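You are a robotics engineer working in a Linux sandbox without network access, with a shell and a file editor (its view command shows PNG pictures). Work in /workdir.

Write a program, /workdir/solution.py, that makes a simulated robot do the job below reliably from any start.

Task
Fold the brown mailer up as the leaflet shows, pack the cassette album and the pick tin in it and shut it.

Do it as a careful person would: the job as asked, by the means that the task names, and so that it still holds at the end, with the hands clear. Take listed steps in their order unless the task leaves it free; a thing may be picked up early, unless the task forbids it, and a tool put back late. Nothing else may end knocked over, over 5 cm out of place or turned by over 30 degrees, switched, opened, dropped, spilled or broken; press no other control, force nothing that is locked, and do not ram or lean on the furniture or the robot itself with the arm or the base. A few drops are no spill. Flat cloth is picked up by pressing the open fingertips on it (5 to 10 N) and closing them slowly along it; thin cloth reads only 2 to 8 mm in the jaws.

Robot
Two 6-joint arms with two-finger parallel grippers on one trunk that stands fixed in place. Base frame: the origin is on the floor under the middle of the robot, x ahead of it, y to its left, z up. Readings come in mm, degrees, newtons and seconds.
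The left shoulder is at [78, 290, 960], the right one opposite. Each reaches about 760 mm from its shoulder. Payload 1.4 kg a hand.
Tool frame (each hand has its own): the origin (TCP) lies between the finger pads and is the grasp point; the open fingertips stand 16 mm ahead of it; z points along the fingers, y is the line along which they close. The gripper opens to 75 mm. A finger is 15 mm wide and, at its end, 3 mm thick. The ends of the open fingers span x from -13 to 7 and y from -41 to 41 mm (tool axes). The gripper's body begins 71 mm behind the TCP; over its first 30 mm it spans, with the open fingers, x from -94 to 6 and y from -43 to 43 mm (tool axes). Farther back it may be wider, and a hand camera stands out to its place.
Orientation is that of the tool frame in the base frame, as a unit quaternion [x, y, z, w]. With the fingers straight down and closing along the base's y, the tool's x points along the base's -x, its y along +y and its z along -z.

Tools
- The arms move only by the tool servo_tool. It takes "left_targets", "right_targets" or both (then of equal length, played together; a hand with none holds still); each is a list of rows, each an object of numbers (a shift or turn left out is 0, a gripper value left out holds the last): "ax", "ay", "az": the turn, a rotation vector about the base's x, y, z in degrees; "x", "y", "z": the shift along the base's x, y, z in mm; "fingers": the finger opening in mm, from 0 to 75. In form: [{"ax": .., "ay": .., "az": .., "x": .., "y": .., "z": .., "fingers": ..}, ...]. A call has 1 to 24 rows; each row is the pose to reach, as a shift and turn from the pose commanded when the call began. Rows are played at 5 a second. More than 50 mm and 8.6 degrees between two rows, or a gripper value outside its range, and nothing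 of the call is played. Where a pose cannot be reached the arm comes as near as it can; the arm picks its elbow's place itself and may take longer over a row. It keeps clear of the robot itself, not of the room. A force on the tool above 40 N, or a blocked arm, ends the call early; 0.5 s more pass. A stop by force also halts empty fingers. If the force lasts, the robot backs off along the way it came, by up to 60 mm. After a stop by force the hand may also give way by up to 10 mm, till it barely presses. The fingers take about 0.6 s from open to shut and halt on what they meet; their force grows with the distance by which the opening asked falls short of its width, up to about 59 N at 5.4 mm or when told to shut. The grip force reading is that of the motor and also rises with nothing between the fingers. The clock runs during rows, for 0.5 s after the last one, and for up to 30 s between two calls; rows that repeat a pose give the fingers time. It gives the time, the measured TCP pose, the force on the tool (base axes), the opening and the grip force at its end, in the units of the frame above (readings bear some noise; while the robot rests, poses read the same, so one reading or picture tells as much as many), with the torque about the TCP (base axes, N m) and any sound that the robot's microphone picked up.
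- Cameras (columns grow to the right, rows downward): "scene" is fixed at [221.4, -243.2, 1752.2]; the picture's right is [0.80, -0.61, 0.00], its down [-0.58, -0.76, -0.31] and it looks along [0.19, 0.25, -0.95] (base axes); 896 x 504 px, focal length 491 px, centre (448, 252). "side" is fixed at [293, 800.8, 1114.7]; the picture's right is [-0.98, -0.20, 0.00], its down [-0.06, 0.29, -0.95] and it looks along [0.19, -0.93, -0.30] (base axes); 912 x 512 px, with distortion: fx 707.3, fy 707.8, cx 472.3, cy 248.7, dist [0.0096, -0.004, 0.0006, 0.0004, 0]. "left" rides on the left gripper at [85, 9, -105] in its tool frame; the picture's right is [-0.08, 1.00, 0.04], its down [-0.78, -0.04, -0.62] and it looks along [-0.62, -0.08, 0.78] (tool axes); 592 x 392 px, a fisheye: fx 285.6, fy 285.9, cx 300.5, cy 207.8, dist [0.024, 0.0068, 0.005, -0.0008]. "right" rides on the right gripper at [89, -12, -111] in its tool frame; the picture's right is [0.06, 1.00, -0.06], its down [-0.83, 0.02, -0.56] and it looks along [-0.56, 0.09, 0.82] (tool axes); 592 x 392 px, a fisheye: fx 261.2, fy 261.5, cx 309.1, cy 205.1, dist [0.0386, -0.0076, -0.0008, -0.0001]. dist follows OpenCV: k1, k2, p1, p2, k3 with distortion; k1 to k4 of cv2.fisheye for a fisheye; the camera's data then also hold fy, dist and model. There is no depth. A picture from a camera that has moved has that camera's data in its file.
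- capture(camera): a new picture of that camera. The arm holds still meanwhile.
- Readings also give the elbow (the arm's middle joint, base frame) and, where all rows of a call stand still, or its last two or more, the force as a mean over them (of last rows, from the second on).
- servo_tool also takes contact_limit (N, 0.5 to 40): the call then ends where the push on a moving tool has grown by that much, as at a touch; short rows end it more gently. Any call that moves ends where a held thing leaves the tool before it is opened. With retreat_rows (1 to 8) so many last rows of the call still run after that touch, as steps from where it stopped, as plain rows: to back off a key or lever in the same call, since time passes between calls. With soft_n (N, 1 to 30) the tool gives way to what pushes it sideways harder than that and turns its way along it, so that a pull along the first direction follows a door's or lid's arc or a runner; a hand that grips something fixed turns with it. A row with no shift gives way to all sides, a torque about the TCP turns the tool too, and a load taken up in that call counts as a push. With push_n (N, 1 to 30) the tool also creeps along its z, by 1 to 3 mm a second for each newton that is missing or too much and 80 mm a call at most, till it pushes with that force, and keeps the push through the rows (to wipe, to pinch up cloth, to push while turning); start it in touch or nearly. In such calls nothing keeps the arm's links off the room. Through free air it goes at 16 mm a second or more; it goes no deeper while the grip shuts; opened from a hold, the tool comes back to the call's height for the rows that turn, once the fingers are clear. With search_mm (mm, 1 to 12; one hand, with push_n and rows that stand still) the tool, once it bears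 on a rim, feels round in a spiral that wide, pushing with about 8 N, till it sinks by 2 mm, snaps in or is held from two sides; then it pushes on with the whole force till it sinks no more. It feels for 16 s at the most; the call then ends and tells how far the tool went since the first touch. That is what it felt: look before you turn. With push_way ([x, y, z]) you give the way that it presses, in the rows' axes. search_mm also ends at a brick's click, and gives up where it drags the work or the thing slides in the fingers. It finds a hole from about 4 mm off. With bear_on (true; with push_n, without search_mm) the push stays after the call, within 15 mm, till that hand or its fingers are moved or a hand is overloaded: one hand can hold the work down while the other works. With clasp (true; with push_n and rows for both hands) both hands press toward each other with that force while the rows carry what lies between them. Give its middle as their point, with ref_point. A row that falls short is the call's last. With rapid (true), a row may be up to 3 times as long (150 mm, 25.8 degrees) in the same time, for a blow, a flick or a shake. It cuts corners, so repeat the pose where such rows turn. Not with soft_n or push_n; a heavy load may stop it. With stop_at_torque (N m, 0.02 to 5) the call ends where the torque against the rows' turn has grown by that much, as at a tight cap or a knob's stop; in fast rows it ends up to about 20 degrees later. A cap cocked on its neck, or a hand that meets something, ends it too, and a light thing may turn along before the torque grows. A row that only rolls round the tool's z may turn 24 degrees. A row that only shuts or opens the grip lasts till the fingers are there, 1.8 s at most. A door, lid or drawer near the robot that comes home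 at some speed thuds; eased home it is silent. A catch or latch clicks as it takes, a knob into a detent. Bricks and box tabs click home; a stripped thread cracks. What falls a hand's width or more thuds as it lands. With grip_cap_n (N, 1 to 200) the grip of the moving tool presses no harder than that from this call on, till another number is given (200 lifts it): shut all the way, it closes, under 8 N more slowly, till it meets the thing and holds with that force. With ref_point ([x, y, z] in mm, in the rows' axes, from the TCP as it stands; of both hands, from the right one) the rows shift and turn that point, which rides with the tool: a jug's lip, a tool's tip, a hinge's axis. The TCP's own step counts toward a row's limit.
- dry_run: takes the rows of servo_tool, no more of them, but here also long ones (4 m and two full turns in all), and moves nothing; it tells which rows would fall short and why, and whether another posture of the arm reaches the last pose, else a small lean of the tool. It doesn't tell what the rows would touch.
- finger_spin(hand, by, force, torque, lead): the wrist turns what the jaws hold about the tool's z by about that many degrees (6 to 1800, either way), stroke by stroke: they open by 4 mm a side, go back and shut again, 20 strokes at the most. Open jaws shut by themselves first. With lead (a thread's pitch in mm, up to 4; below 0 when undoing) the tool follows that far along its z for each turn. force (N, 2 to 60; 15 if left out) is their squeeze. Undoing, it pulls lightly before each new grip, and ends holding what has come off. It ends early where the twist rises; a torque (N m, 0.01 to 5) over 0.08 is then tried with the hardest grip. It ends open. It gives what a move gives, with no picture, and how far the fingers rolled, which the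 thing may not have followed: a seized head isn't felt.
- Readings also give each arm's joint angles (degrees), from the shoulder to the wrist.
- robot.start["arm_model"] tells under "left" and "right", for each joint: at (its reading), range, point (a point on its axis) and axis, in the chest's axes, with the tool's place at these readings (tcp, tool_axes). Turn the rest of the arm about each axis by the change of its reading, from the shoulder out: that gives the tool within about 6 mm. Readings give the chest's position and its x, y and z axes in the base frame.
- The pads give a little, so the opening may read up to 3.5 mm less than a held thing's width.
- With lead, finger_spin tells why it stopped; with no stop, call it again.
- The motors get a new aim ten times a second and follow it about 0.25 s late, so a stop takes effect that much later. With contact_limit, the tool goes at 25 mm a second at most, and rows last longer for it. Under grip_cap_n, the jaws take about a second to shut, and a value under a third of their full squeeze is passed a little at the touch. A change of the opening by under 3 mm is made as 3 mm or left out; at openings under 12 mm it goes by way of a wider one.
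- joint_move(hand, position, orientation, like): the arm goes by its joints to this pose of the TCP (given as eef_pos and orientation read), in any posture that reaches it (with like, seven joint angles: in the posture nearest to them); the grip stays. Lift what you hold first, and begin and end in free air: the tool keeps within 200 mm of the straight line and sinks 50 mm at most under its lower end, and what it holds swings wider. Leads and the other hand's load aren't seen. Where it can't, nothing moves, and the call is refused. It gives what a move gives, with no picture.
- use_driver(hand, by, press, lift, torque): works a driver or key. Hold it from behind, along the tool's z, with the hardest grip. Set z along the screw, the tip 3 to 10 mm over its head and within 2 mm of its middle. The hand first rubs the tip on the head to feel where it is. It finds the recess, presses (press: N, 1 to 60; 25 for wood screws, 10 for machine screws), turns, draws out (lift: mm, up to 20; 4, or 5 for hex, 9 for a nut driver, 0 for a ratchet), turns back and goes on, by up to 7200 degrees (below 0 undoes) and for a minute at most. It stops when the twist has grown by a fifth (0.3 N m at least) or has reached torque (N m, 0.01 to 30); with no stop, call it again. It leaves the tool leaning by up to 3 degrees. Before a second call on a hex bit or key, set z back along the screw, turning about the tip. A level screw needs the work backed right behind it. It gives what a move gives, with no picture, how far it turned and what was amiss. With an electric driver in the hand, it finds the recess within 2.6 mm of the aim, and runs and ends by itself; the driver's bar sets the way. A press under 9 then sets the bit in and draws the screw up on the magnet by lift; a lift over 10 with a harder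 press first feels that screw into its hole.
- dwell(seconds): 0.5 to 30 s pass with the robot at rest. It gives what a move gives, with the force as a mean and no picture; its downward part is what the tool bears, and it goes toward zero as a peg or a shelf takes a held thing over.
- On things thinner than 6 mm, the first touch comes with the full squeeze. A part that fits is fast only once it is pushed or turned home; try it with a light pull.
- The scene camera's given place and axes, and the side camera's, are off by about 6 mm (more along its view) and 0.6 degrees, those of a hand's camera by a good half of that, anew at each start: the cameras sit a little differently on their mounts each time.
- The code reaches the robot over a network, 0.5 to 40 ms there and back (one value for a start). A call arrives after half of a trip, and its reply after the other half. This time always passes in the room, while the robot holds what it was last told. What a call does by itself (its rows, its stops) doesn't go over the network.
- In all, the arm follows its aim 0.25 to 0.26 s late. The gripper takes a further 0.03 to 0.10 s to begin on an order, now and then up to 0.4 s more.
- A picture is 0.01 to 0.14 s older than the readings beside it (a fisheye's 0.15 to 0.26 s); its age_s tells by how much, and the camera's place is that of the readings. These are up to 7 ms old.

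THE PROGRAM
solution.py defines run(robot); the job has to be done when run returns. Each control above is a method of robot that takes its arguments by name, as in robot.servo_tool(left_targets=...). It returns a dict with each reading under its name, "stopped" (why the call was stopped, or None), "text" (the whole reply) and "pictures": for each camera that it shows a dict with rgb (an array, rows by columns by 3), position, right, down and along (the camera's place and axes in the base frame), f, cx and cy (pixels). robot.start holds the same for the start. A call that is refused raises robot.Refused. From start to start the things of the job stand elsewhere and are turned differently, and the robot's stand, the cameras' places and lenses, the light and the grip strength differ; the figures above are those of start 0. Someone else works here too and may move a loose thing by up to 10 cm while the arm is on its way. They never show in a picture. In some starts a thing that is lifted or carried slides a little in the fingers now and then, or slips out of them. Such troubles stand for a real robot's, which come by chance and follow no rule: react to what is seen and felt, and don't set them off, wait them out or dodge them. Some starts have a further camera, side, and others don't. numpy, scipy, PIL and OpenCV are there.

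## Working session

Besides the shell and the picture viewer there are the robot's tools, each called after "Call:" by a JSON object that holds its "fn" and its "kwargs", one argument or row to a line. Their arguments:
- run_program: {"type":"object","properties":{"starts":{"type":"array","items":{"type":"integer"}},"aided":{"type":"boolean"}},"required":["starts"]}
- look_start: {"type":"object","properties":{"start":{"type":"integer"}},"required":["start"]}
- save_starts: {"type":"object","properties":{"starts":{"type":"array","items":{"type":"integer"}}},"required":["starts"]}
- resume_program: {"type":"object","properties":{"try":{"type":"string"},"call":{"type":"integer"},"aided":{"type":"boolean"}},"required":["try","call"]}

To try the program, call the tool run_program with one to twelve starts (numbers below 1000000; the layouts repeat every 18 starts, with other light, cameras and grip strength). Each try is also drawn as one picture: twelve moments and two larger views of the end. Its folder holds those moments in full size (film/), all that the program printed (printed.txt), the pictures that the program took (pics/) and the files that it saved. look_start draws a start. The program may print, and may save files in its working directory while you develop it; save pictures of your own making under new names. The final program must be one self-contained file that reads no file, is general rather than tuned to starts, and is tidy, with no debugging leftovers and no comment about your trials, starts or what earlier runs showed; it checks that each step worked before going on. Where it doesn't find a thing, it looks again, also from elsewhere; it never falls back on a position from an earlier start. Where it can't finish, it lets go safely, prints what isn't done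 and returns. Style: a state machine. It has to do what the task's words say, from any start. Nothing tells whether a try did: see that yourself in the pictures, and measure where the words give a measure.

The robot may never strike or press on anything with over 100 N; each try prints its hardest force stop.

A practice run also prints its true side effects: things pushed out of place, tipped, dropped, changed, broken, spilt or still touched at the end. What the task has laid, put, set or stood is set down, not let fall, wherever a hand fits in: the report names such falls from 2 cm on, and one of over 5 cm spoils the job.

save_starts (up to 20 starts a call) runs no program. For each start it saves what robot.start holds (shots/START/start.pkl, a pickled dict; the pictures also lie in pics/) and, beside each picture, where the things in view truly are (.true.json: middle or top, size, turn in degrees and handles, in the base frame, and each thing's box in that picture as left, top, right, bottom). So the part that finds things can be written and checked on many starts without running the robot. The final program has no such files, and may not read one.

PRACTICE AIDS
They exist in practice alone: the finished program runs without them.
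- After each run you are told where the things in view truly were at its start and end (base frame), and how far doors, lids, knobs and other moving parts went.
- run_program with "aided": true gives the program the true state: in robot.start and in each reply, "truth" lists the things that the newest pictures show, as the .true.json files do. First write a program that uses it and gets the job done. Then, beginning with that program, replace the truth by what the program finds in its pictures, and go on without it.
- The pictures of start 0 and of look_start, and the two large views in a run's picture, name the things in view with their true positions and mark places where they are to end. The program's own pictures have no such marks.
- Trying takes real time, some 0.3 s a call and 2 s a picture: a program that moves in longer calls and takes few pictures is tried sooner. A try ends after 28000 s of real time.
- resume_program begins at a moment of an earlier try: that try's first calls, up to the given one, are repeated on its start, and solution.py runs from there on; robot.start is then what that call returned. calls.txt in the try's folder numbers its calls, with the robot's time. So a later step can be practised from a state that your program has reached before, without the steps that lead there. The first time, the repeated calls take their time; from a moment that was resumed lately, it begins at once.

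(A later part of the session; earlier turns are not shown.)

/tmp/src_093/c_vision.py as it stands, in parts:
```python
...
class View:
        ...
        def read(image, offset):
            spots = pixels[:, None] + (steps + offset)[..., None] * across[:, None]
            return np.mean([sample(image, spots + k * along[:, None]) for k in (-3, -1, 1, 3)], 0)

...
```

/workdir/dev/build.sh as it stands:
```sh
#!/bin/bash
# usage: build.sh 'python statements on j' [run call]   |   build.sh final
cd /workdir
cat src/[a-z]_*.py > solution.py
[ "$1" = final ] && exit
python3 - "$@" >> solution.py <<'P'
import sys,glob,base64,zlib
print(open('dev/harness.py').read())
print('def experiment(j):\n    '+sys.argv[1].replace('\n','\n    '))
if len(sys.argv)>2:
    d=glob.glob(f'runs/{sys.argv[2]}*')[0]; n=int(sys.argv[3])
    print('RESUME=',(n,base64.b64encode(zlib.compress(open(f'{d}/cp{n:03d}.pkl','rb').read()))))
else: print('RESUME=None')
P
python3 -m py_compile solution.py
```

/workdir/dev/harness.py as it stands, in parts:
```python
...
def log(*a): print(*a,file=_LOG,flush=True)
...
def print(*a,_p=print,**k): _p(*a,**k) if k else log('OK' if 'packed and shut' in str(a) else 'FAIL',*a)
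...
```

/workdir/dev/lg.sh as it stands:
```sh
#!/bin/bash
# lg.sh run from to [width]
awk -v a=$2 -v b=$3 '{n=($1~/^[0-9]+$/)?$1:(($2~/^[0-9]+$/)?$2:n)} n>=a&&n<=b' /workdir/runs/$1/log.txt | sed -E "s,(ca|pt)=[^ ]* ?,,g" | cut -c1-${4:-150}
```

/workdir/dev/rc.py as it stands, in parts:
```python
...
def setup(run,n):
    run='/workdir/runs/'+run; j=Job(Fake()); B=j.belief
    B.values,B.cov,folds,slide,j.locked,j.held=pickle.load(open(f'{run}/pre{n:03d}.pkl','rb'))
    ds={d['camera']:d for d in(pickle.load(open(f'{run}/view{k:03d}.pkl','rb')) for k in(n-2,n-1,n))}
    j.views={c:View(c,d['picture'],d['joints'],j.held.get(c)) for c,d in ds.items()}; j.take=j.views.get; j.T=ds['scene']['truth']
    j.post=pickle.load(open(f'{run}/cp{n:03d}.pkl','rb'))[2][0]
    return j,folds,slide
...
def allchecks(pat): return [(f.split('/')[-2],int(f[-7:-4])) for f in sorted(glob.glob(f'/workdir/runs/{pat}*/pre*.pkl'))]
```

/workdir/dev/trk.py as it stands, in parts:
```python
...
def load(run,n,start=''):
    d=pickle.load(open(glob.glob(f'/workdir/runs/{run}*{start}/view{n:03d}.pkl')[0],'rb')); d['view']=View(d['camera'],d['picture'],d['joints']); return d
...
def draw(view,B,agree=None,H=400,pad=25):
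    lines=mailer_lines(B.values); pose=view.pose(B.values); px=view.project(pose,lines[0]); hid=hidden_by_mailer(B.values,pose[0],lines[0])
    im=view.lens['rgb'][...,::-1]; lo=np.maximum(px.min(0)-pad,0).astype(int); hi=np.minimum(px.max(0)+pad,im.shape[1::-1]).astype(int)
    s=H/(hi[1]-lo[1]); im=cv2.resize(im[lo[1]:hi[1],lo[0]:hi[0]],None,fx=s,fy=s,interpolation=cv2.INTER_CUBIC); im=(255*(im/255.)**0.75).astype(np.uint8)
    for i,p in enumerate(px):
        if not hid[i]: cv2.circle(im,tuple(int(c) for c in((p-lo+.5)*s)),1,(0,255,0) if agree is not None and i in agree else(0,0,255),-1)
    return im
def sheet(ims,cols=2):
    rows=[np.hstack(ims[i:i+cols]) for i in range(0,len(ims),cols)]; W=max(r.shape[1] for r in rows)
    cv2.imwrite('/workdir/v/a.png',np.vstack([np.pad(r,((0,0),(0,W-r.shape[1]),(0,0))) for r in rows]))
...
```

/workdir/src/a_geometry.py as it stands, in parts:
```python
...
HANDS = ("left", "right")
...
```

Call:
{"fn": "resume_program", "kwargs": {
  "try": "093_start5",
  "call": 419,
  "aided": true
}}

```text
start 5: the program ran to its end; ended at 908 s after 13 calls; force stops 0; side effects: none; picture: runs/094_start5/film.png
truly, at the start (base frame, mm): brown mailer middle [297.0, -27.0, 747.0], turned -103.0 degrees; cassette album middle [426.0, 261.0, 780.0], turned -85.0 degrees; brown mailer inside top [301.0, -28.0, 749.0], turned -103.0 degrees; pick tin middle [357.0, -467.0, 754.0], turned -48.0 degrees; brown mailer right inner wall middle [256.0, -207.0, 747.0], turned to 0.0 degrees (shut 90.0, open 0.0); brown mailer right back ear middle [358.0, -166.0, 747.0], turned to 0.0 degrees (shut 90.0, open 0.0); brown mailer right wall top middle [263.0, -178.0, 747.0], turned to 0.0 degrees (shut 90.0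, open 0.0); brown mailer right outer wall middle [269.0, -148.0, 747.0], turned to 0.0 degrees (shut 90.0, open 0.0); brown mailer right lid wing middle [452.0, -170.0, 747.0], turned to 0.0 degrees (shut 90.0, open 0.0); brown mailer right front ear middle [182.0, -126.0, 747.0], turned to -0.0 degrees (shut 90.0, open 0.0); brown mailer back wall middle [386.0, -47.0, 747.0], turned to -0.0 degrees (shut 90.0, open 0.0); brown mailer left inner wall middle [337.0, 154.0, 747.0], turned to 0.0 degrees (shut 90.0, open 0.0); brown mailer lid middle [474.0, -66.0, 747.0], turned to -0.0 degrees (shut 90.0, open 0.0); brown mailer left wall top middle [330.0, 125.0, 747.0], turned to 0.0 degrees (shut 90.0, open 0.0); brown mailer front wall middle [207.0, -7.0, 747.0], turned to 0.0 degrees (shut 90.0, open 0.0); brown mailer left front ear middle [235.0, 113.0, 747.0], turned to -0.0 degrees (shut 90.0, open 0.0)
truly, at the end (base frame, mm): brown mailer middle [409.0, -5.0, 747.0], turned -93.0 degrees; cassette album middle [429.0, -4.0, 758.0], turned 87.0 degrees; brown mailer inside top [413.0, -5.0, 749.0], turned -93.0 degrees; pick tin middle [417.0, -5.0, 775.0], turned -3.0 degrees; brown mailer right wall top middle [403.0, -99.0, 801.0], turned to 93.8 degrees (shut 90.0, open 0.0); brown mailer left wall top middle [414.0, 90.0, 802.0], turned to 80.4 degrees (shut 90.0, open 0.0); brown mailer right outer wall middle [403.0, -102.0, 774.0], turned to 89.5 degrees (shut 90.0, open 0.0); brown mailer right lid wing middle [402.0, -91.0, 784.0], turned to 88.7 degrees (shut 90.0, open 0.0); brown mailer left outer wall middle [414.0, 93.0, 774.0], turned to 89.6 degrees (shut 90.0, open 0.0); brown mailer right back ear middle [439.0, -101.0, 773.0], turned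 to 89.6 degrees (shut 90.0, open 0.0); brown mailer right inner wall middle [403.0, -95.0, 774.0], turned to 85.4 degrees (shut 90.0, open 0.0); brown mailer left lid wing middle [413.0, 82.0, 784.0], turned to 88.7 degrees (shut 90.0, open 0.0); brown mailer left inner wall middle [414.0, 86.0, 776.0], turned to 98.7 degrees (shut 90.0, open 0.0); brown mailer left front ear middle [378.0, 92.0, 773.0], turned to 89.6 degrees (shut 90.0, open 0.0); brown mailer right front ear middle [366.0, -97.0, 773.0], turned to 89.6 degrees (shut 90.0, open 0.0); brown mailer left back ear middle [450.0, 87.0, 773.0], turned to 89.6 degrees (shut 90.0, open 0.0)
truly, parts that move: brown mailer right inner wall turns from 90 (shut) to 0 (open) degrees: 0 at the start, -3 to 110.2 on the way, 85.4 at the end; brown mailer right back ear turns from 90 (shut) to 0 (open) degrees: 0 at the start, -14.2 to 155 on the way, 89.6 at the end; brown mailer right wall top turns from 90 (shut) to 0 (open) degrees: 0 at the start, 0 to 99.2 on the way, 93.8 at the end; brown mailer right outer wall turns from 90 (shut) to 0 (open) degrees: 0 at the start, 0 to 91.2 on the way, 89.5 at the end; brown mailer right lid wing turns from 90 (shut) to 0 (open) degrees: 0 at the start, -1.5 to 157.7 on the way, 88.7 at the end; brown mailer right front ear turns from 90 (shut) to 0 (open) degrees: -0 at the start, -27.9 to 150.8 on the way, 89.6 at the end; brown mailer back wall turns from 90 (shut) to 0 (open) degrees: -0 at the start, -0 to 141.4 on the way, 90.8 at the end; brown mailer left inner wall turns from 90 (shut) to 0 (open) degrees: 0 at the start, -3.3 to 110.2 on the way, 98.7 at the end
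```

```bash
cd /workdir; cut -c1-200 runs/094_start5/log.txt; echo; cat rp/mv?.log | cut -c1-150 | head -70; pgrep -fa dev.mv
```

```text
420 travel l(-58 0 76) g66 e(-1 0 -2) F(0 0 1)  bm=[404,0,747]-93/0 ca=[425,1,758]87/90 pt=[413,1,775]-3/0 riw=85 rbe=90 rwt=94 row=90 rlw=89 rfe=90 B=91 liw=99 L=88 lwt=80 F=89 lfe=90 low=90 lbe=90 l
422 press_home l(-65 6 46) g66 e(-6 6 -5) F(-4 3 23)  bm=[407,-4,747]-93/0 ca=[428,-3,758]87/90 pt=[416,-3,775]-3/0 L=92 T=88
423 press_home l(-57 -1 61) g66 e(2 -1 2) F(0 0 -1)  bm=[409,-5,747]-93/0 ca=[429,-4,758]87/90 pt=[417,-5,775]-3/0 L=87 T=92
424 unpin l(-51 -3 124) g66 e(5 -3 3) F(0 0 0)  
425 travel l(1 201 110) g60 e(1 1 0) F(-2 0 0)  
429 VIS 85 e(-3 0 0) rlw:74/89 rwt:80/94 riw:99/85 | L:88 T:92 |  3s
432 snap ('scene', 'right') 
END bm=[409,-5,747]-93/0 ca=[429,-4,758]87/90 pt=[417,-5,775]-3/0 riw=85 rbe=90 rwt=94 row=90 rlw=89 rfe=90 B=91 liw=99 L=87 lwt=80 F=89 lfe=90 low=90 lbe=90 llw=89 T=92 l=[744,-56,878]-91/0

BAD start10 44 [ -9.  72. -18.] [-20.  67. -18.] [-74, -17, -41]  F-0 0 33s
ok  start10 104 [ 10. -24.  17.] [ 1. -3.  0.] [63]  F-1 0 2s
ok  start10 160 [ -9. -70.   2.] [ 0. -0. -0.] [-48, 82, -14]  F89 0 35s
ok  start10 206 [ 38. -87. -20.] [-0. -0.  0.] [-138, 82, -71]  F88 0 28s
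BAD start10 284 [87. 19.  9.] [10.  0.  1.] [37]  F88 1 1s
ok  start10 354 [ 25. -29.   2.] [ 0. -0.  0.] [92]  F89 2 3s
BAD start10 461 [-42.  22. -19.] [-33.  32. -20.] [-63, -21, -35]  F90 2 10s
ok  start10 514 [-16. -30.   6.] [-0. -0.  0.] [97]  F89 2 2s
ok  start14 103 [-53.  47.  20.] [-0.  0. -0.] [-92, 92, -77]  F56 0 25s
ok  start14 154 [-39. -91.   6.] [-0. -0.  0.] [-79, 108, -44]  F92 0 31s
ok  start14 204 [-59.  49. -15.] [-0.  0.  0.] [-88, 104, -38]  F93 0 31s
ok  start14 267 [-78. -13.  -8.] [-0.  1. -0.] [-55, 46, -36]  F89 1 19s
ok  start14 344 [ 47. -39.  17.] [ 0. -0. -0.] [-60, 51, 51]  F90 2 14s
ok  start14 397 [-47. -23.  -7.] [-2. -1. -0.] [91]  F89 2 3s
ok  start17 103 [-37.  59.  -4.] [ 0.  0. -0.] [-61, 77, -53]  F53 0 31s
ok  start17 154 [13. 91.  5.] [ 0. -0. -0.] [-56, 82, -28]  F88 0 28s
ok  start17 221 [ 16. -27.  11.] [-0. -0.  0.] [72]  F87 1 5s
BAD start17 286 [ 31. -30. -18.] [ 28. -28.  -9.] [-54, -38, -41] L=78(-1) F89 2 15s
BAD start17 353 [29. 41. -2.] [6. 3. 1.] [30]  F89 2 6s
ok  start4 61 [ 10.  84. -18.] [-1.  0.  0.] [-71, 53, -40]  F0 0 23s
ok  start4 131 [ 18.  52. -16.] [1. 0. 0.] [-41, 50, -13]  F84 0 31s
ok  start4 178 [-21.  65.   7.] [0. 0. 0.] [-58, 93, -15]  F89 0 30s
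ok  start4 243 [ 37. -14.  -5.] [ 0. -0.  0.] [68]  F89 1 1s
ok  start4 317 [-23. -24.  17.] [-0. -0. -0.] [-62, 69, -62]  F90 2 8s
ok  start4 365 [ 56. -16.  -0.] [-0.  0.  0.] [-83, 79, -56] T=58(49) F90 2 10s
BAD start5 88 [-41. -39.  20.] [-7. -4.  0.] [107]  F0 0 2s
ok  start5 144 [-93.  24.  10.] [-1. -0.  0.] [-76, 79, -48]  F86 0 22s
ok  start5 191 [-61. -11.  11.] [-0. -0.  0.] [-78, 52, -43]  F92 0 23s
ok  start5 261 [ -5. -56.   8.] [ 0. -0. -0.] [-53, 86, -46] B=89(67) F85 1 18s
ok  start5 310 [71. 63.  9.] [ 1. -0. -0.] [-91, 34, -37] lwt=52(43) F86 1 16s
ok  start5 383 [ 93. -19. -19.] [1. 1. 0.] [-78, 36, -44]  F89 2 12s
ok  start8 66 [ 89. -11.  18.] [ 1. -1. -0.] [-98, 30, -32]  F0 0 21s
ok  start8 131 [36. -6. 16.] [ 0.  0. -0.] [-79, 79, -69]  F55 0 21s
ok  start8 182 [-86.  11. -11.] [-1.  0.  0.] [-74, 93, -37]  F91 0 20s
ok  start8 233 [ 76. -39.  -9.] [0. 0. 0.] [-110, 98, -53]  F87 0 28s
BAD start8 304 [-61.  23.  17.] [-58.  30.  27.] [-88, 12, -53]  F87 1 16s
ok  start8 376 [ -3. -28.   5.] [-2. -3.  0.] [62] rlw=45(32) F89 2 1s
ok  start8 424 [ -5. -27. -19.] [-1. -1. -0.] [-57, 89, 88] T=59(50) F89 2 12s
BAD start10 75 [ 60. -19. -14.] [ 80. -20. -12.] [-106, -16, -40] rlw=55(12) F-0 0 39s
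ok  start10 125 [-36.  89.  -3.] [-0.  1. -0.] [-79, 66, -55]  F-1 0 25s
ok  start10 187 [-73.  47.   2.] [-0.  0.  0.] [-59, 86, -15]  F89 0 29s
ok  start10 254 [  1. -27.   2.] [-0. -0. -0.] [64] B=86(65) F85 0 4s
ok  start10 305 [ 12. -48.  -8.] [ 0. -1. -0.] [-21, 54, -19]  F88 1 20s
ok  start10 424 [39. 44. -4.] [ 0.  0. -0.] [88]  F89 2 3s
BAD start10 486 [-3. 40. 10.] [-6. 52.  1.] [-33, 19, -33] L=50(-1) F89 2 14s
BAD start14 71 [-46.   4.  19.] [-9.  1.  0.] [114]  F0 0 2s
ok  start14 127 [-15. -96.   2.] [-0. -0.  0.] [-47, 78, -13]  F89 0 23s
ok  start14 173 [24. 39. 19.] [ 0. -1.  0.] [-84, 91, -58]  F92 0 29s
ok  start14 246 [48. 42.  5.] [ 0. -0.  0.] [-27, 63, -27]  F89 1 11s
BAD start14 302 [-63. -54.  17.] [-37. -46.  13.] [-55, 18, -55] L=81(-1) F89 2 14s
ok  start14 369 [-28.  -5.  -2.] [-3. -2. -1.] [13, -1, 13]  F90 2 10s
ok  start17 71 [-19. -23.  14.] [-3. -3.  0.] [126]  F0 0 2s
ok  start17 127 [-4. 69. 14.] [-0.  0.  0.] [-62, 85, -43]  F87 0 29s
ok  start17 173 [-63.  -4.  10.] [-0. -0. -0.] [-106, 94, -47]  F88 0 22s
ok  start17 245 [ 15. -33.   7.] [-0. -1. -0.] [-30, 64, 62]  F87 1 19s
ok  start17 328 [30. 78. 12.] [0. 0. 0.] [-42, 29, -42]  F89 2 8s
ok  start17 381 [34. 19. 14.] [-0. -0.  0.] [2, 74, 2]  F89 2 9s
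ok  start4 93 [ 64. -63.  -1.] [ 1.  0. -0.] [-74, 87, -69]  F-1 0 27s
ok  start4 151 [46.  2.  6.] [-0. -0. -0.] [-75, 80, 62]  F88 0 29s
ok  start4 201 [ 40. -68.  -9.] [0. 0. 0.] [-139, 94, -44]  F89 0 28s
ok  start4 270 [-26. -32.  12.] [-2.  1.  1.] [17, -11, -25] liw=28(1) F88 1 20s
BAD start4 343 [57. 79. -1.] [62. 76.  7.] [-79, -34, -60]  F90 2 12s
ok  start5 55 [-81.  43.   4.] [-0.  0. -0.] [-65, 68, -27]  F-0 0 27s
ok  start5 120 [-12. -24.  17.] [-1. -1. -0.] [91]  F56 0 4s
ok  start5 163 [ 65. -57.   6.] [ 0.  0. -0.] [-109, 71, -59]  F86 0 28s
ok  start5 212 [  5. -43. -12.] [ 0. -0. -0.] [-85, 73, -24]  F91 0 22s
ok  start5 284 [81. 34. 13.] [0. 0. 0.] [-93, 54, -69]  F88 1 20s
ok  start5 357 [-26.  26.  -7.] [-0. -0.  0.] [-61, 45, 40]  F89 2 13s
ok  start5 405 [33. 69. -4.] [-0. -0. -0.] [-57, 72, -57]  F89 2 8s
ok  start8 99 [-2. 25. -3.] [-0.  3.  0.] [101]  F0 0 2s
```

```bash
cd /workdir; for f in $(grep -l -E ' L=(8[0-9]|9[0-9])' runs/*/log.txt); do echo "$(echo $f | cut -d/ -f2): $(grep -E ' L=(7[5-9]|8[0-9]|9[0-9])' $f | sed -E 's/^([0-9]+|END) .*(F\([^)]*\)).* L=([0-9]+).*/\1 \2 L\3;/; s/^(END|[0-9]+) [^F].* L=([0-9]+).*/\1 L\2;/' | tr '\n' ' ' | cut -c1-260)"; done
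```

```text
077_start0: 268 F(-2 3 15) L86; 
080_start0: 280 F(-2 2 5) L75; 284 F(1 -1 6) L91; 
081_start0: 285 L91; 288 F(-5 6 19) L92; 294 F(0 0 -1) L91; END L91; 
082_start0: 287 L91; END L91; 
083_start0: 258 F(-1 1 14) L91; END L91; 
085_start10: 337 F(1 -2 11) L82; 347 F(-1 0 3) L78; 348 F(1 0 1) L75; 349 F(0 0 12) L91; END L91; 
085_start11: 398 F(-1 1 13) L91; END L91; 
086_start12: 359 F(0 -1 2) L75; 360 F(0 1 2) L78; 362 F(-5 3 23) L92; END L92; 
086_start14: 342 F(0 1 2) L76; 344 F(-2 2 16) L91; END L91; 
086_start16: 345 F(-1 0 3) L76; 348 F(-3 3 20) L92; END L92; 
086_start17: 342 F(-1 -1 3) L76; 345 F(-5 4 25) L92; 346 F(0 0 -1) L82; 353 F(-2 2 10) L92; 355 F(-1 0 12) L91; END L91; 
086_start2: 390 F(-4 4 23) L87; 400 F(1 0 2) L78; 401 F(0 0 2) L80; 403 F(-3 3 22) L87; 
086_start7: 344 F(-1 0 3) L75; 347 F(-1 1 13) L91; END L91; 
086_start8: 373 F(-1 0 3) L75; 374 F(0 1 3) L76; 376 F(-4 3 22) L92; 377 F(0 0 -1) L91; END L91; 
090_start0: 343 F(-1 0 5) L78; 344 F(0 0 3) L81; 346 F(-3 3 20) L92; 347 F(1 0 -1) L91; END L91; 
090_start13: 358 F(0 -1 3) L76; 359 F(0 0 3) L79; 361 F(-4 4 22) L92; 362 F(0 0 -2) L90; 363 F(0 -1 0) L88; END L88; 
090_start15: 349 F(0 -1 3) L80; 350 F(0 0 2) L81; 352 F(-4 4 24) L92; 353 F(0 0 -2) L91; END L91; 
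090_start2: 386 F(-1 0 3) L77; 387 F(0 0 3) L79; 389 F(-1 2 17) L91; END L91; 
090_start3: 353 F(0 0 4) L78; 356 F(-2 2 17) L91; END L91; 
091_start1: 381 F(0 0 2) L79; 384 F(1 0 14) L91; END L91; 
091_start11: 394 F(-1 0 3) L77; 397 F(0 2 15) L91; END L91; 
091_start4: 379 F(-2 0 5) L78; 380 F(0 0 3) L81; 382 F(-1 2 18) L91; END L91; 
091_start6: 403 F(0 -1 2) L79; 404 F(0 0 2) L81; 406 F(-3 4 21) L92; 407 F(1 0 -1) L90; END L90; 
091_start7: 353 F(0 -1 3) L78; 356 F(-3 4 23) L92; END L92; 
091_start9: 370 F(0 0 3) L79; 373 F(-2 2 17) L91; END L91; 
093_start10: 504 F(-3 1 7) L77; 505 F(0 0 3) L81; 507 F(-2 2 20) L91; 508 F(1 0 -2) L92; END L92; 
093_start14: 387 F(-1 -1 3) L78; 390 F(0 1 16) L91; END L91; 
093_start17: 371 F(0 -1 2) L79; 372 F(0 1 2) L81; 374 F(-2 3 20) L91; END L91; 
093_start4: 368 F(-2 0 5) L78; 369 F(1 0 3) L80; 371 F(-2 2 21) L91; END L91; 
093_start5: 410 F(0 0 3) L78; 412 F(-3 4 22) L91; 413 F(1 -1 -1) L88; END L88; 
093_start8: 427 F(-1 0 4) L79; 428 F(0 0 3) L78; 430 F(0 2 17) L91; END L91; 
094_start5: 420 F(0 0 1) L88; 422 F(-4 3 23) L92; 423 F(0 0 -1) L87; END L87; 
```

```bash
cd /workdir; dev/lg.sh 086_start17 340 362 190; echo; dev/lg.sh 090_start13 357 372 190; echo;  dev/lg.sh 091_start6 402 410 190; echo; dev/lg.sh 077_start0 264 280 190; echo; dev/lg.sh 081_start0 284 300 170; echo; dev/lg.sh 082_start0 284 300 170; python3 - <<'P'
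import pickle,glob
for r in '086_start17 090_start13 091_start6 093_start5 093_start4 093_start8 093_start10 093_start14 091_start1 091_start7 090_start0 090_start15'.split():
    f=sorted(glob.glob(f'runs/{r}/cp*.pkl'))[-1]; print(r,pickle.load(open(f,'rb'))[2][0]['size'].round(1))
P
```

```text
340 travel l(52 2 229) g26 e(-1 2 2) F(0 -1 1)  
341 shut_lid l(34 -3 144) g28 e(6 -3 -2) F(0 1 5)  B=91 L=10 T=142
342 shut_lid l(-31 1 70) g28 e(-4 1 -10) F(-1 -1 3)  bm=[414,-21,746]-88/0 rlw=89 llw=89 L=76
343 shut_lid l(-45 -2 79) g66 e(9 -2 -1) F(0 1 2)  bm=[415,-23,746]-86/0 T=100
345 shut_lid l(-53 4 52) g66 e(2 4 -6) F(-5 4 25)  bm=[411,-20,746]-86/0 F=89 L=92 T=88
346 unpin l(-49 0 121) g66 e(4 -3 -1) F(0 0 -1)  bm=[415,-23,746]-87/0 L=82 T=96
349 AID (0.4 0.5 -0.1) [12, 42] 
349 STATE SHUT_LID left t=640
352 AID (0.1 0.7 -0.0) [20] 
353 travel l(-16 -9 82) g63 e(9 -9 13) F(-2 2 10)  bm=[427,-32,746]-86/0 L=92 T=88
   ?? 354 ["left hand out of reach, approached as far as the arm can: row 14 (row 14: the arm would meet the robot's body; short by 1.0 mm and 3.0 degrees)"]
   ?? 355 ["left hand out of reach, approached as far as the arm can: row 1 (row 1: the arm would meet the robot's body; short by 13.0 mm and 3.0 degrees)"]
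355 shut_lid l(-22 -11 73) g29 e(3 -11 33) F(-1 0 12) M-20  bm=[436,-37,746]-85/0 F=90 L=91
   ?? 356 ["left hand out of reach, approached as far as the arm can: row 1 (row 1: the arm would meet the robot's body; short by 15.0 mm and 3.0 degrees)"]
   ?? 357 ["left hand out of reach, approached as far as the arm can: row 1 (row 1: the arm would meet the robot's body; short by 12.0 mm and 3.0 degrees)"]
   ?? 358 ["left hand out of reach, approached as far as the arm can: row 1 (row 1: the arm would meet the robot's body; short by 10.0 mm and 2.0 degrees)"]
359 shut_lid l(-23 4 70) g29 e(4 4 -10) F(1 -3 5) M-20  bm=[430,-20,746]-86/0 F=89
360 shut_lid l(-39 9 60) g66 e(15 9 -20) F(4 3 14)  bm=[399,-12,746]-83/0 T=89
   !! 361 stopped in row 6 (left hand): the force on the tool passed its limit at 50 N (the readings
361 shut_lid l(-36 8 62) g66 e(20 8 4) F(0 7 16)  bm=[398,-12,746]-83/0 
FAIL While trying to shut the lid: a move was stopped: stopped in row 6 (left hand): the force on the tool passed its limit at 50 N (the readings are from after the stop); the commanded pose
362 let_go l(-35 8 63) g66 e(0 0 1) F(0 4 14)  

357 shut_lid l(30 -6 130) g30 e(5 -6 -1) F(2 -1 5)  bm=[416,3,744]-90/0 F=90 B=91 L=9 T=142
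358 shut_lid l(-27 -4 62) g30 e(-4 -4 -6) F(0 -1 3)  bm=[411,4,744]-90/0 llw=88 L=76 T=139
359 shut_lid l(-39 -4 70) g66 e(10 -4 -2) F(0 0 3)  bm=[413,3,744]-89/0 F=89 llw=89 L=79 T=98
361 press_home l(-48 0 51) g66 e(2 0 -3) F(-4 4 22)  bm=[407,5,744]-90/0 L=92 T=88
362 press_home l(-46 -2 60) g66 e(3 -2 -3) F(0 0 -2)  L=90 T=90
363 unpin l(-43 -8 118) g66 e(3 -6 -2) F(0 -1 0)  bm=[407,4,744]-90/0 L=88 T=91
364 travel l(0 199 106) g60 e(0 -1 -4) F(0 0 0)  
367 AID (-0.2 -0.1 0.1) [84, 93] 
367 STATE DONE t=658
END bm=[407,4,744]-90/0 rfe=90 rwt=80 riw=99 row=90 F=89 lfe=90 rbe=90 low=90 lwt=80 liw=99 B=91 lbe=90 llw=89 rlw=89 L=88 T=91

402 shut_lid l(32 -4 141) g28 e(5 -4 1) F(1 1 4)  bm=[402,1,749]-92/0 B=91 L=7 T=142
403 shut_lid l(-32 -2 64) g28 e(-6 -2 -9) F(0 -1 2)  bm=[400,2,749]-92/0 rlw=89 llw=89 L=79 T=139
404 shut_lid l(-46 -1 72) g66 e(6 -1 -2) F(0 0 2)  bm=[401,1,749]-91/0 L=81 T=97
406 press_home l(-55 2 54) g66 e(-1 2 -3) F(-3 4 21)  bm=[397,2,749]-91/0 L=92 T=88
407 press_home l(-51 -2 63) g66 e(2 -2 -1) F(1 0 -1)  L=90 T=90
408 unpin l(-48 -6 123) g66 e(3 -4 0) F(0 0 -1)  
409 travel l(-1 200 107) g60 e(-1 0 -3) F(0 0 1)  

264 experiment l(-8 -4 113) g4 e(11 -4 7) F(2 -1 4)  bm=[388,-34,739]-83/0 B=91 llw=87 L=40 rlw=87
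265 snap ('right',) 
266 experiment l(-24 -4 81) g4 e(6 -4 5) F(0 0 4)  llw=88 L=71 rlw=88 T=90
267 snap ('right',) 
268 experiment l(-28 -2 64) g4 e(4 -2 3) F(-2 3 15)  F=91 llw=89 L=86 rlw=89 T=59
269 snap ('right',) 
270 experiment l(-28 0 134) g4 e(4 0 3) F(0 0 -1)  bm=[385,-35,739]-83/0 llw=88 L=48 rlw=88 T=75
272 snap ('right', 'side') 
END bm=[385,-35,739]-83/0 lfe=90 low=90 lwt=80 F=91 liw=99 lbe=90 B=91 rfe=90 row=90 llw=88 L=48 rwt=80 riw=99 rbe=90 rlw=88 T=75

285 AID (0.0 0.0 0.0) 0 bm=[389,-32,739]-81/0 lfe=90 low=90 lwt=80 F=89 liw=99 lbe=90 B=91 rfe=90 row=90 llw=89 L=91 rwt=80 riw=99 rbe=90 rlw=89 T=96
286 experiment l(-47 9 51) g67 e(7 -1 1) F(0 0 3)  bm=[390,-32,739]-81/0 T=95
287 snap ('right',) 
288 experiment l(-47 10 48) g66 e(6 0 2) F(-5 6 19)  L=92
289 snap ('right',) 
290 experiment l(-47 14 42) g66 e(5 4 0) F(-8 7 28)  T=96
292 snap ('right', 'side') 
294 experiment l(-53 7 127) g66 e(1 -3 3) F(0 0 -1)  bm=[389,-31,739]-81/0 L=91 T=95
296 snap ('right', 'side') 
END bm=[389,-31,739]-81/0 lfe=90 low=90 lwt=80 F=89 liw=99 lbe=90 B=91 rfe=90 row=90 llw=89 L=91 rwt=80 riw=99 rbe=90 rlw=89 T=95

287 AID (-1.0 0.0 0.0) 0 bm=[390,-32,739]-81/0 lfe=90 low=90 lwt=80 F=89 liw=99 lbe=90 B=91 rfe=90 row=90 llw=89 L=91 rwt=80 riw=99 rbe=90 rlw=89 T=95
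288 snap ('right',) 
{'F': 89.4, 'B': 91.3, 'L': 91.3, 'T': 95.4}
290 experiment l(-53 7 128) g66 e(1 -3 4) F(0 0 -1)  
291 snap ('right',) 
{'F': 89.4, 'B': 91.3, 'L': 91.2, 'T': 95.4}
293 snap ('right',) 
{'F': 89.4, 'B': 91.3, 'L': 91.2, 'T': 95.4}
END bm=[390,-32,739]-81/0 lfe=90 low=90 lwt=80 F=89 liw=99 lbe=90 B=91 rfe=90 row=90 llw=89 L=91 rwt=80 riw=99 rbe=90 rlw=89 T=95
086_start17 [94.  61.5 62.1]
090_start13 [102.5  55.8  58. ]
091_start6 [93.1 59.4 60.2]
093_start5 [97.  64.8 55.1]
093_start4 [101.2  57.6  61.1]
093_start8 [99.2 56.3 60.1]
093_start10 [99.6 53.8 58.3]
093_start14 [102.4  59.8  60.2]
091_start1 [90.9 58.6 61.2]
091_start7 [100.6  56.4  60.7]
090_start0 [98.1 56.9 59.3]
090_start15 [96.  59.7 60.2]
```

```bash
cd /workdir; dev/lg.sh 080_start0 262 290 150 | grep -v snap | cut -c1-150; python3 - <<'P'
import pickle,glob,re
for d in sorted(glob.glob('runs/08[56]*')+glob.glob('runs/09[013]*')):
    L=open(d+'/log.txt').read().split('\n'); st={}; pre=None; Tm=0
    for l in L:
        if 'STATE SHUT_LID' in l and pre is None: pre=dict(st)
        for k,v in re.findall(r' (llw|rlw|T|L)=(-?\d+)',l): st[k]=int(v)
        Tm=max(Tm,st.get('T',0))
    if pre:
        s=pickle.load(open(sorted(glob.glob(f'{d}/cp*.pkl'))[-1],'rb'))[2][0]['size'].round(0); print(d[5:],pre.get('llw'),pre.get('rlw'),'Tmax',Tm,'end',st['L'],st['T'],s)
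P
```

```text
277 AID (0.0 0.0 0.0) 0 bm=[392,-36,739]-83/0 lfe=90 low=90 lwt=80 F=91 liw=99 lbe=90 B=91 rfe=90 row=90 llw=88 L=56 rwt=80 riw=99 rbe=90 rlw=88 T=97
278 experiment l(-27 8 100) g37 e(-1 -2 2) F(1 -1 0)  bm=[398,-36,739]-82/0 L=59
280 experiment l(-33 10 71) g38 e(0 0 1) F(-2 2 5)  bm=[400,-39,739]-82/0 llw=89 L=75 rlw=89 T=102
282 experiment l(-38 8 67) g55 e(3 -2 5) F(1 0 2)  bm=[398,-39,739]-82/0 llw=88 L=72 rlw=88 T=103
284 experiment l(-48 13 50) g58 e(1 3 -3) F(1 -1 6)  bm=[389,-32,739]-81/0 F=89 llw=89 L=91 rlw=89 T=96
286 experiment l(-49 7 126) g61 e(2 -3 3) F(0 0 -1)  bm=[389,-33,739]-81/0 llw=88 L=64 rlw=88 T=104
END bm=[389,-33,739]-81/0 lfe=90 low=90 lwt=80 F=89 liw=99 lbe=90 B=91 rfe=90 row=90 llw=88 L=64 rwt=80 riw=99 rbe=90 rlw=88 T=104
085_start10 85 85 Tmax 142 end 91 88 [100.  54.  58.]
085_start11 86 87 Tmax 140 end 91 88 [93. 56. 55.]
086_start12 85 86 Tmax 138 end 92 88 [94. 61. 63.]
086_start14 88 89 Tmax 138 end 91 89 [102.  60.  60.]
086_start16 86 86 Tmax 135 end 92 88 [98. 62. 60.]
086_start17 86 86 Tmax 142 end 91 89 [94. 61. 62.]
086_start2 85 86 Tmax 138 end 55 59 [96. 59. 56.]
086_start7 86 87 Tmax 131 end 91 88 [100.  56.  61.]
086_start8 86 87 Tmax 137 end 91 88 [99. 56. 60.]
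090_start0 88 86 Tmax 140 end 91 88 [98. 57. 59.]
090_start13 85 89 Tmax 142 end 88 91 [102.  56.  58.]
090_start15 86 86 Tmax 141 end 91 88 [96. 60. 60.]
090_start2 85 84 Tmax 135 end 91 89 [97. 59. 56.]
090_start3 84 88 Tmax 137 end 91 88 [100.  56.  56.]
091_start1 80 89 Tmax 132 end 91 88 [91. 59. 61.]
091_start11 85 84 Tmax 139 end 91 88 [93. 56. 55.]
091_start4 85 86 Tmax 135 end 91 88 [101.  58.  61.]
091_start6 88 86 Tmax 142 end 90 90 [93. 59. 60.]
091_start7 87 86 Tmax 138 end 92 88 [101.  56.  61.]
091_start9 86 87 Tmax 138 end 91 88 [99. 58. 62.]
093_start10 85 87 Tmax 138 end 92 88 [100.  54.  58.]
093_start14 86 88 Tmax 135 end 91 89 [102.  60.  60.]
093_start17 87 86 Tmax 136 end 91 88 [94. 62. 62.]
093_start4 86 86 Tmax 135 end 91 88 [101.  58.  61.]
093_start5 84 77 Tmax 145 end 88 92 [97. 65. 55.]
093_start8 88 86 Tmax 138 end 91 88 [99. 56. 60.]
```

```bash
cd /workdir; dev/build.sh 'h="left"; j.travel(h, j.on_lid(75, 0, 66, 0), 130)
for f,t in ((3,0),(10,0),(28,0),(14,30)):
    j.arms.move({h:[j.on_lid(84,2,66),j.on_lid(91,5,66,2),j.on_lid(91,5,66,f)]},4,hold=8)
    if t: j.robot.dwell(seconds=t)
    snap("scene"); log(j.robot.T["L"]["now"],j.robot.T["T"]["now"],j.robot.T["B"]["now"],j.robot.T["F"]["now"])
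    j.arms.move({h:[j.on_lid(91,5,66,0),j.on_lid(91,5,66).shifted(z=25)]},3,hold=5)
    snap("scene"); log("rest",f,t,j.robot.T["L"]["now"],j.robot.T["T"]["now"],j.robot.T["B"]["now"],j.robot.T["F"]["now"])' 093_start5 419; grep -c ok rp/mv?.log; grep BAD rp/mv?.log | cut -c1-140
```

```text
rp/mv0.log:31
rp/mv1.log:31
rp/mv0.log:BAD start10 44 [ -9.  72. -18.] [-20.  67. -18.] [-74, -17, -41]  F-0 0 33s
rp/mv0.log:BAD start10 284 [87. 19.  9.] [10.  0.  1.] [37]  F88 1 1s
rp/mv0.log:BAD start10 461 [-42.  22. -19.] [-33.  32. -20.] [-63, -21, -35]  F90 2 10s
rp/mv0.log:BAD start17 286 [ 31. -30. -18.] [ 28. -28.  -9.] [-54, -38, -41] L=78(-1) F89 2 15s
rp/mv0.log:BAD start17 353 [29. 41. -2.] [6. 3. 1.] [30]  F89 2 6s
rp/mv0.log:BAD start5 88 [-41. -39.  20.] [-7. -4.  0.] [107]  F0 0 2s
rp/mv0.log:BAD start8 304 [-61.  23.  17.] [-58.  30.  27.] [-88, 12, -53]  F87 1 16s
rp/mv1.log:BAD start10 75 [ 60. -19. -14.] [ 80. -20. -12.] [-106, -16, -40] rlw=55(12) F-0 0 39s
rp/mv1.log:BAD start10 486 [-3. 40. 10.] [-6. 52.  1.] [-33, 19, -33] L=50(-1) F89 2 14s
rp/mv1.log:BAD start14 71 [-46.   4.  19.] [-9.  1.  0.] [114]  F0 0 2s
rp/mv1.log:BAD start14 302 [-63. -54.  17.] [-37. -46.  13.] [-55, 18, -55] L=81(-1) F89 2 14s
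rp/mv1.log:BAD start4 343 [57. 79. -1.] [62. 76.  7.] [-79, -34, -60]  F90 2 12s
rp/mv1.log:BAD start8 402 [  4. 100. -10.] [ 10. 109.  -9.] [-69, -40, -37]  F89 2 14s
```

Call:
{"fn": "resume_program", "kwargs": {
  "try": "093_start5",
  "call": 419,
  "aided": true
}}

```text
start 5: the program ran to its end; ended at 922 s after 19 calls; force stops 0; side effects: none; picture: runs/095_start5/film.png
truly, at the start (base frame, mm): brown mailer middle [297.0, -27.0, 747.0], turned -103.0 degrees; cassette album middle [426.0, 261.0, 780.0], turned -85.0 degrees; brown mailer inside top [301.0, -28.0, 749.0], turned -103.0 degrees; pick tin middle [357.0, -467.0, 754.0], turned -48.0 degrees; brown mailer right inner wall middle [256.0, -207.0, 747.0], turned to 0.0 degrees (shut 90.0, open 0.0); brown mailer right back ear middle [358.0, -166.0, 747.0], turned to 0.0 degrees (shut 90.0, open 0.0); brown mailer right wall top middle [263.0, -178.0, 747.0], turned to 0.0 degrees (shut 90.0, open 0.0); brown mailer right outer wall middle [269.0, -148.0, 747.0], turned to 0.0 degrees (shut 90.0, open 0.0); brown mailer right lid wing middle [452.0, -170.0, 747.0], turned to 0.0 degrees (shut 90.0, open 0.0); brown mailer right front ear middle [182.0, -126.0, 747.0], turned to -0.0 degrees (shut 90.0, open 0.0); brown mailer back wall middle [386.0, -47.0, 747.0], turned to -0.0 degrees (shut 90.0, open 0.0); brown mailer left inner wall middle [337.0, 154.0, 747.0], turned to 0.0 degrees (shut 90.0, open 0.0); brown mailer lid middle [474.0, -66.0, 747.0], turned to -0.0 degrees (shut 90.0, open 0.0); brown mailer left wall top middle [330.0, 125.0, 747.0], turned to 0.0 degrees (shut 90.0, open 0.0); brown mailer front wall middle [207.0, -7.0, 747.0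], turned to 0.0 degrees (shut 90.0, open 0.0); brown mailer left front ear middle [235.0, 113.0, 747.0], turned to -0.0 degrees (shut 90.0, open 0.0)
truly, at the end (base frame, mm): brown mailer middle [417.0, -13.0, 747.0], turned -93.0 degrees; brown mailer tuck flap middle [355.0, -10.0, 785.0], turned to 93.2 degrees (shut 90.0, open 0.0); brown mailer front wall middle [352.0, -10.0, 774.0], turned to 89.4 degrees (shut 90.0, open 0.0); brown mailer lid middle [418.0, -13.0, 805.0], turned to 86.0 degrees (shut 90.0, open 0.0); brown mailer left wall top middle [422.0, 81.0, 802.0], turned to 80.4 degrees (shut 90.0, open 0.0); brown mailer left lid wing middle [420.0, 73.0, 785.0], turned to 88.7 degrees (shut 90.0, open 0.0); brown mailer left inner wall middle [422.0, 77.0, 776.0], turned to 98.7 degrees (shut 90.0, open 0.0); brown mailer left outer wall middle [422.0, 84.0, 774.0], turned to 89.6 degrees (shut 90.0, open 0.0); brown mailer right wall top middle [412.0, -108.0, 801.0], turned to 93.8 degrees (shut 90.0, open 0.0); brown mailer right lid wing middle [411.0, -100.0, 785.0], turned to 88.6 degrees (shut 90.0, open 0.0); brown mailer right outer wall middle [411.0, -111.0, 774.0], turned to 89.5 degrees (shut 90.0, open 0.0); brown mailer back wall middle [481.0, -17.0, 774.0], turned to 90.6 degrees (shut 90.0, open 0.0); leaflet middle [744.0, -56.0, 878.0], turned -91.0 degrees
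truly, parts that move: brown mailer right inner wall turns from 90 (shut) to 0 (open) degrees: 0 at the start, 0 to 0 on the way, 0 at the end; brown mailer right back ear turns from 90 (shut) to 0 (open) degrees: 0 at the start, 0 to 0 on the way, 0 at the end; brown mailer right wall top turns from 90 (shut) to 0 (open) degrees: 0 at the start, 0 to 93.8 on the way, 93.8 at the end; brown mailer right outer wall turns from 90 (shut) to 0 (open) degrees: 0 at the start, 0 to 89.5 on the way, 89.5 at the end; brown mailer right lid wing turns from 90 (shut) to 0 (open) degrees: 0 at the start, 0 to 88.8 on the way, 88.6 at the end; brown mailer right front ear turns from 90 (shut) to 0 (open) degrees: -0 at the start, -0 to -0 on the way, -0 at the end; brown mailer back wall turns from 90 (shut) to 0 (open) degrees: -0 at the start, -0 to 90.8 on the way, 90.6 at the end; brown mailer left inner wall turns from 90 (shut) to 0 (open) degrees: 0 at the start, 0 to 98.7 on the way, 98.7 at the end
```

```bash
cd /workdir; dev/lg.sh 095_start5 421 445 130 | grep -v snap; grep -E '^(rest|[0-9]+\.[0-9])' runs/095_start5/log.txt
```

```text
421 experiment l(-63 2 51) g66 e(-4 2 -1) F(-3 4 13)  L=92 T=88
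91.5 88.0 90.6 89.4
423 experiment l(-56 -1 78) g66 e(3 -1 2) F(0 0 -1)  L=91
425 experiment l(-63 4 49) g66 e(-5 4 -2) F(-4 4 18)  L=92
91.5 88.0 90.6 89.4
427 experiment l(-57 -2 79) g66 e(2 -2 2) F(0 0 -1)  L=84 T=95
429 experiment l(-67 8 42) g66 e(-9 8 -9) F(-1 0 23)  L=92 T=88
91.5 88.0 90.6 89.4
432 experiment l(-57 -1 78) g66 e(2 -1 2) F(0 0 -1)  L=91
434 experiment l(-65 4 48) g66 e(-6 4 -3) F(-4 5 22)  L=92
91.5 88.0 90.6 89.4
437 experiment l(-57 -1 78) g66 e(1 -1 2) F(0 0 -1)  L=86 T=93
91.5 88.0 90.6 89.4
rest 3 0 91.3 88.2 90.6 89.4
91.5 88.0 90.6 89.4
rest 10 0 83.9 94.8 90.6 89.4
91.5 88.0 90.6 89.4
rest 28 0 91.2 88.2 90.6 89.4
91.5 88.0 90.6 89.4
rest 14 30 86.0 93.2 90.6 89.4
```

```bash
cd /workdir; python3 - <<'P'
from dev.rc import *
last={r:n for r,n in allchecks('09[34]')}
for r,n in last.items():
    j,f,s=setup(r,n); print(r,n,'L',j.post['lid'],'B',j.post['back'],'T',j.post['tuck'],j.T['L']['now'],j.T['B']['now'])
j,f,s=setup('093_start4',378); j.belief.values=j.post; a=[draw(j.views[h],j.belief,None,420) for h in HANDS]
j,f,s=setup('093_start5',419); j.belief.values=j.post; sheet(a+[draw(j.views[h],j.belief,None,420) for h in HANDS],4)
P
```

```text
093_start10 514 L [89.6] B [91.3] T [84.7] 91.5 91.1
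093_start14 397 L [89.5] B [91.3] T [89.8] 91.0 91.3
093_start17 381 L [89.7] B [91.] T [84.5] 91.4 91.2
093_start4 378 L [89.1] B [92.1] T [84.7] 91.3 91.1
093_start5 419 L [87.8] B [91.4] T [88.6] 87.8 90.8
093_start8 437 L [88.5] B [92.8] T [86.4] 91.2 91.1
094_start5 429 L [87.8] B [91.1] T [92.1] 87.0 90.8
```

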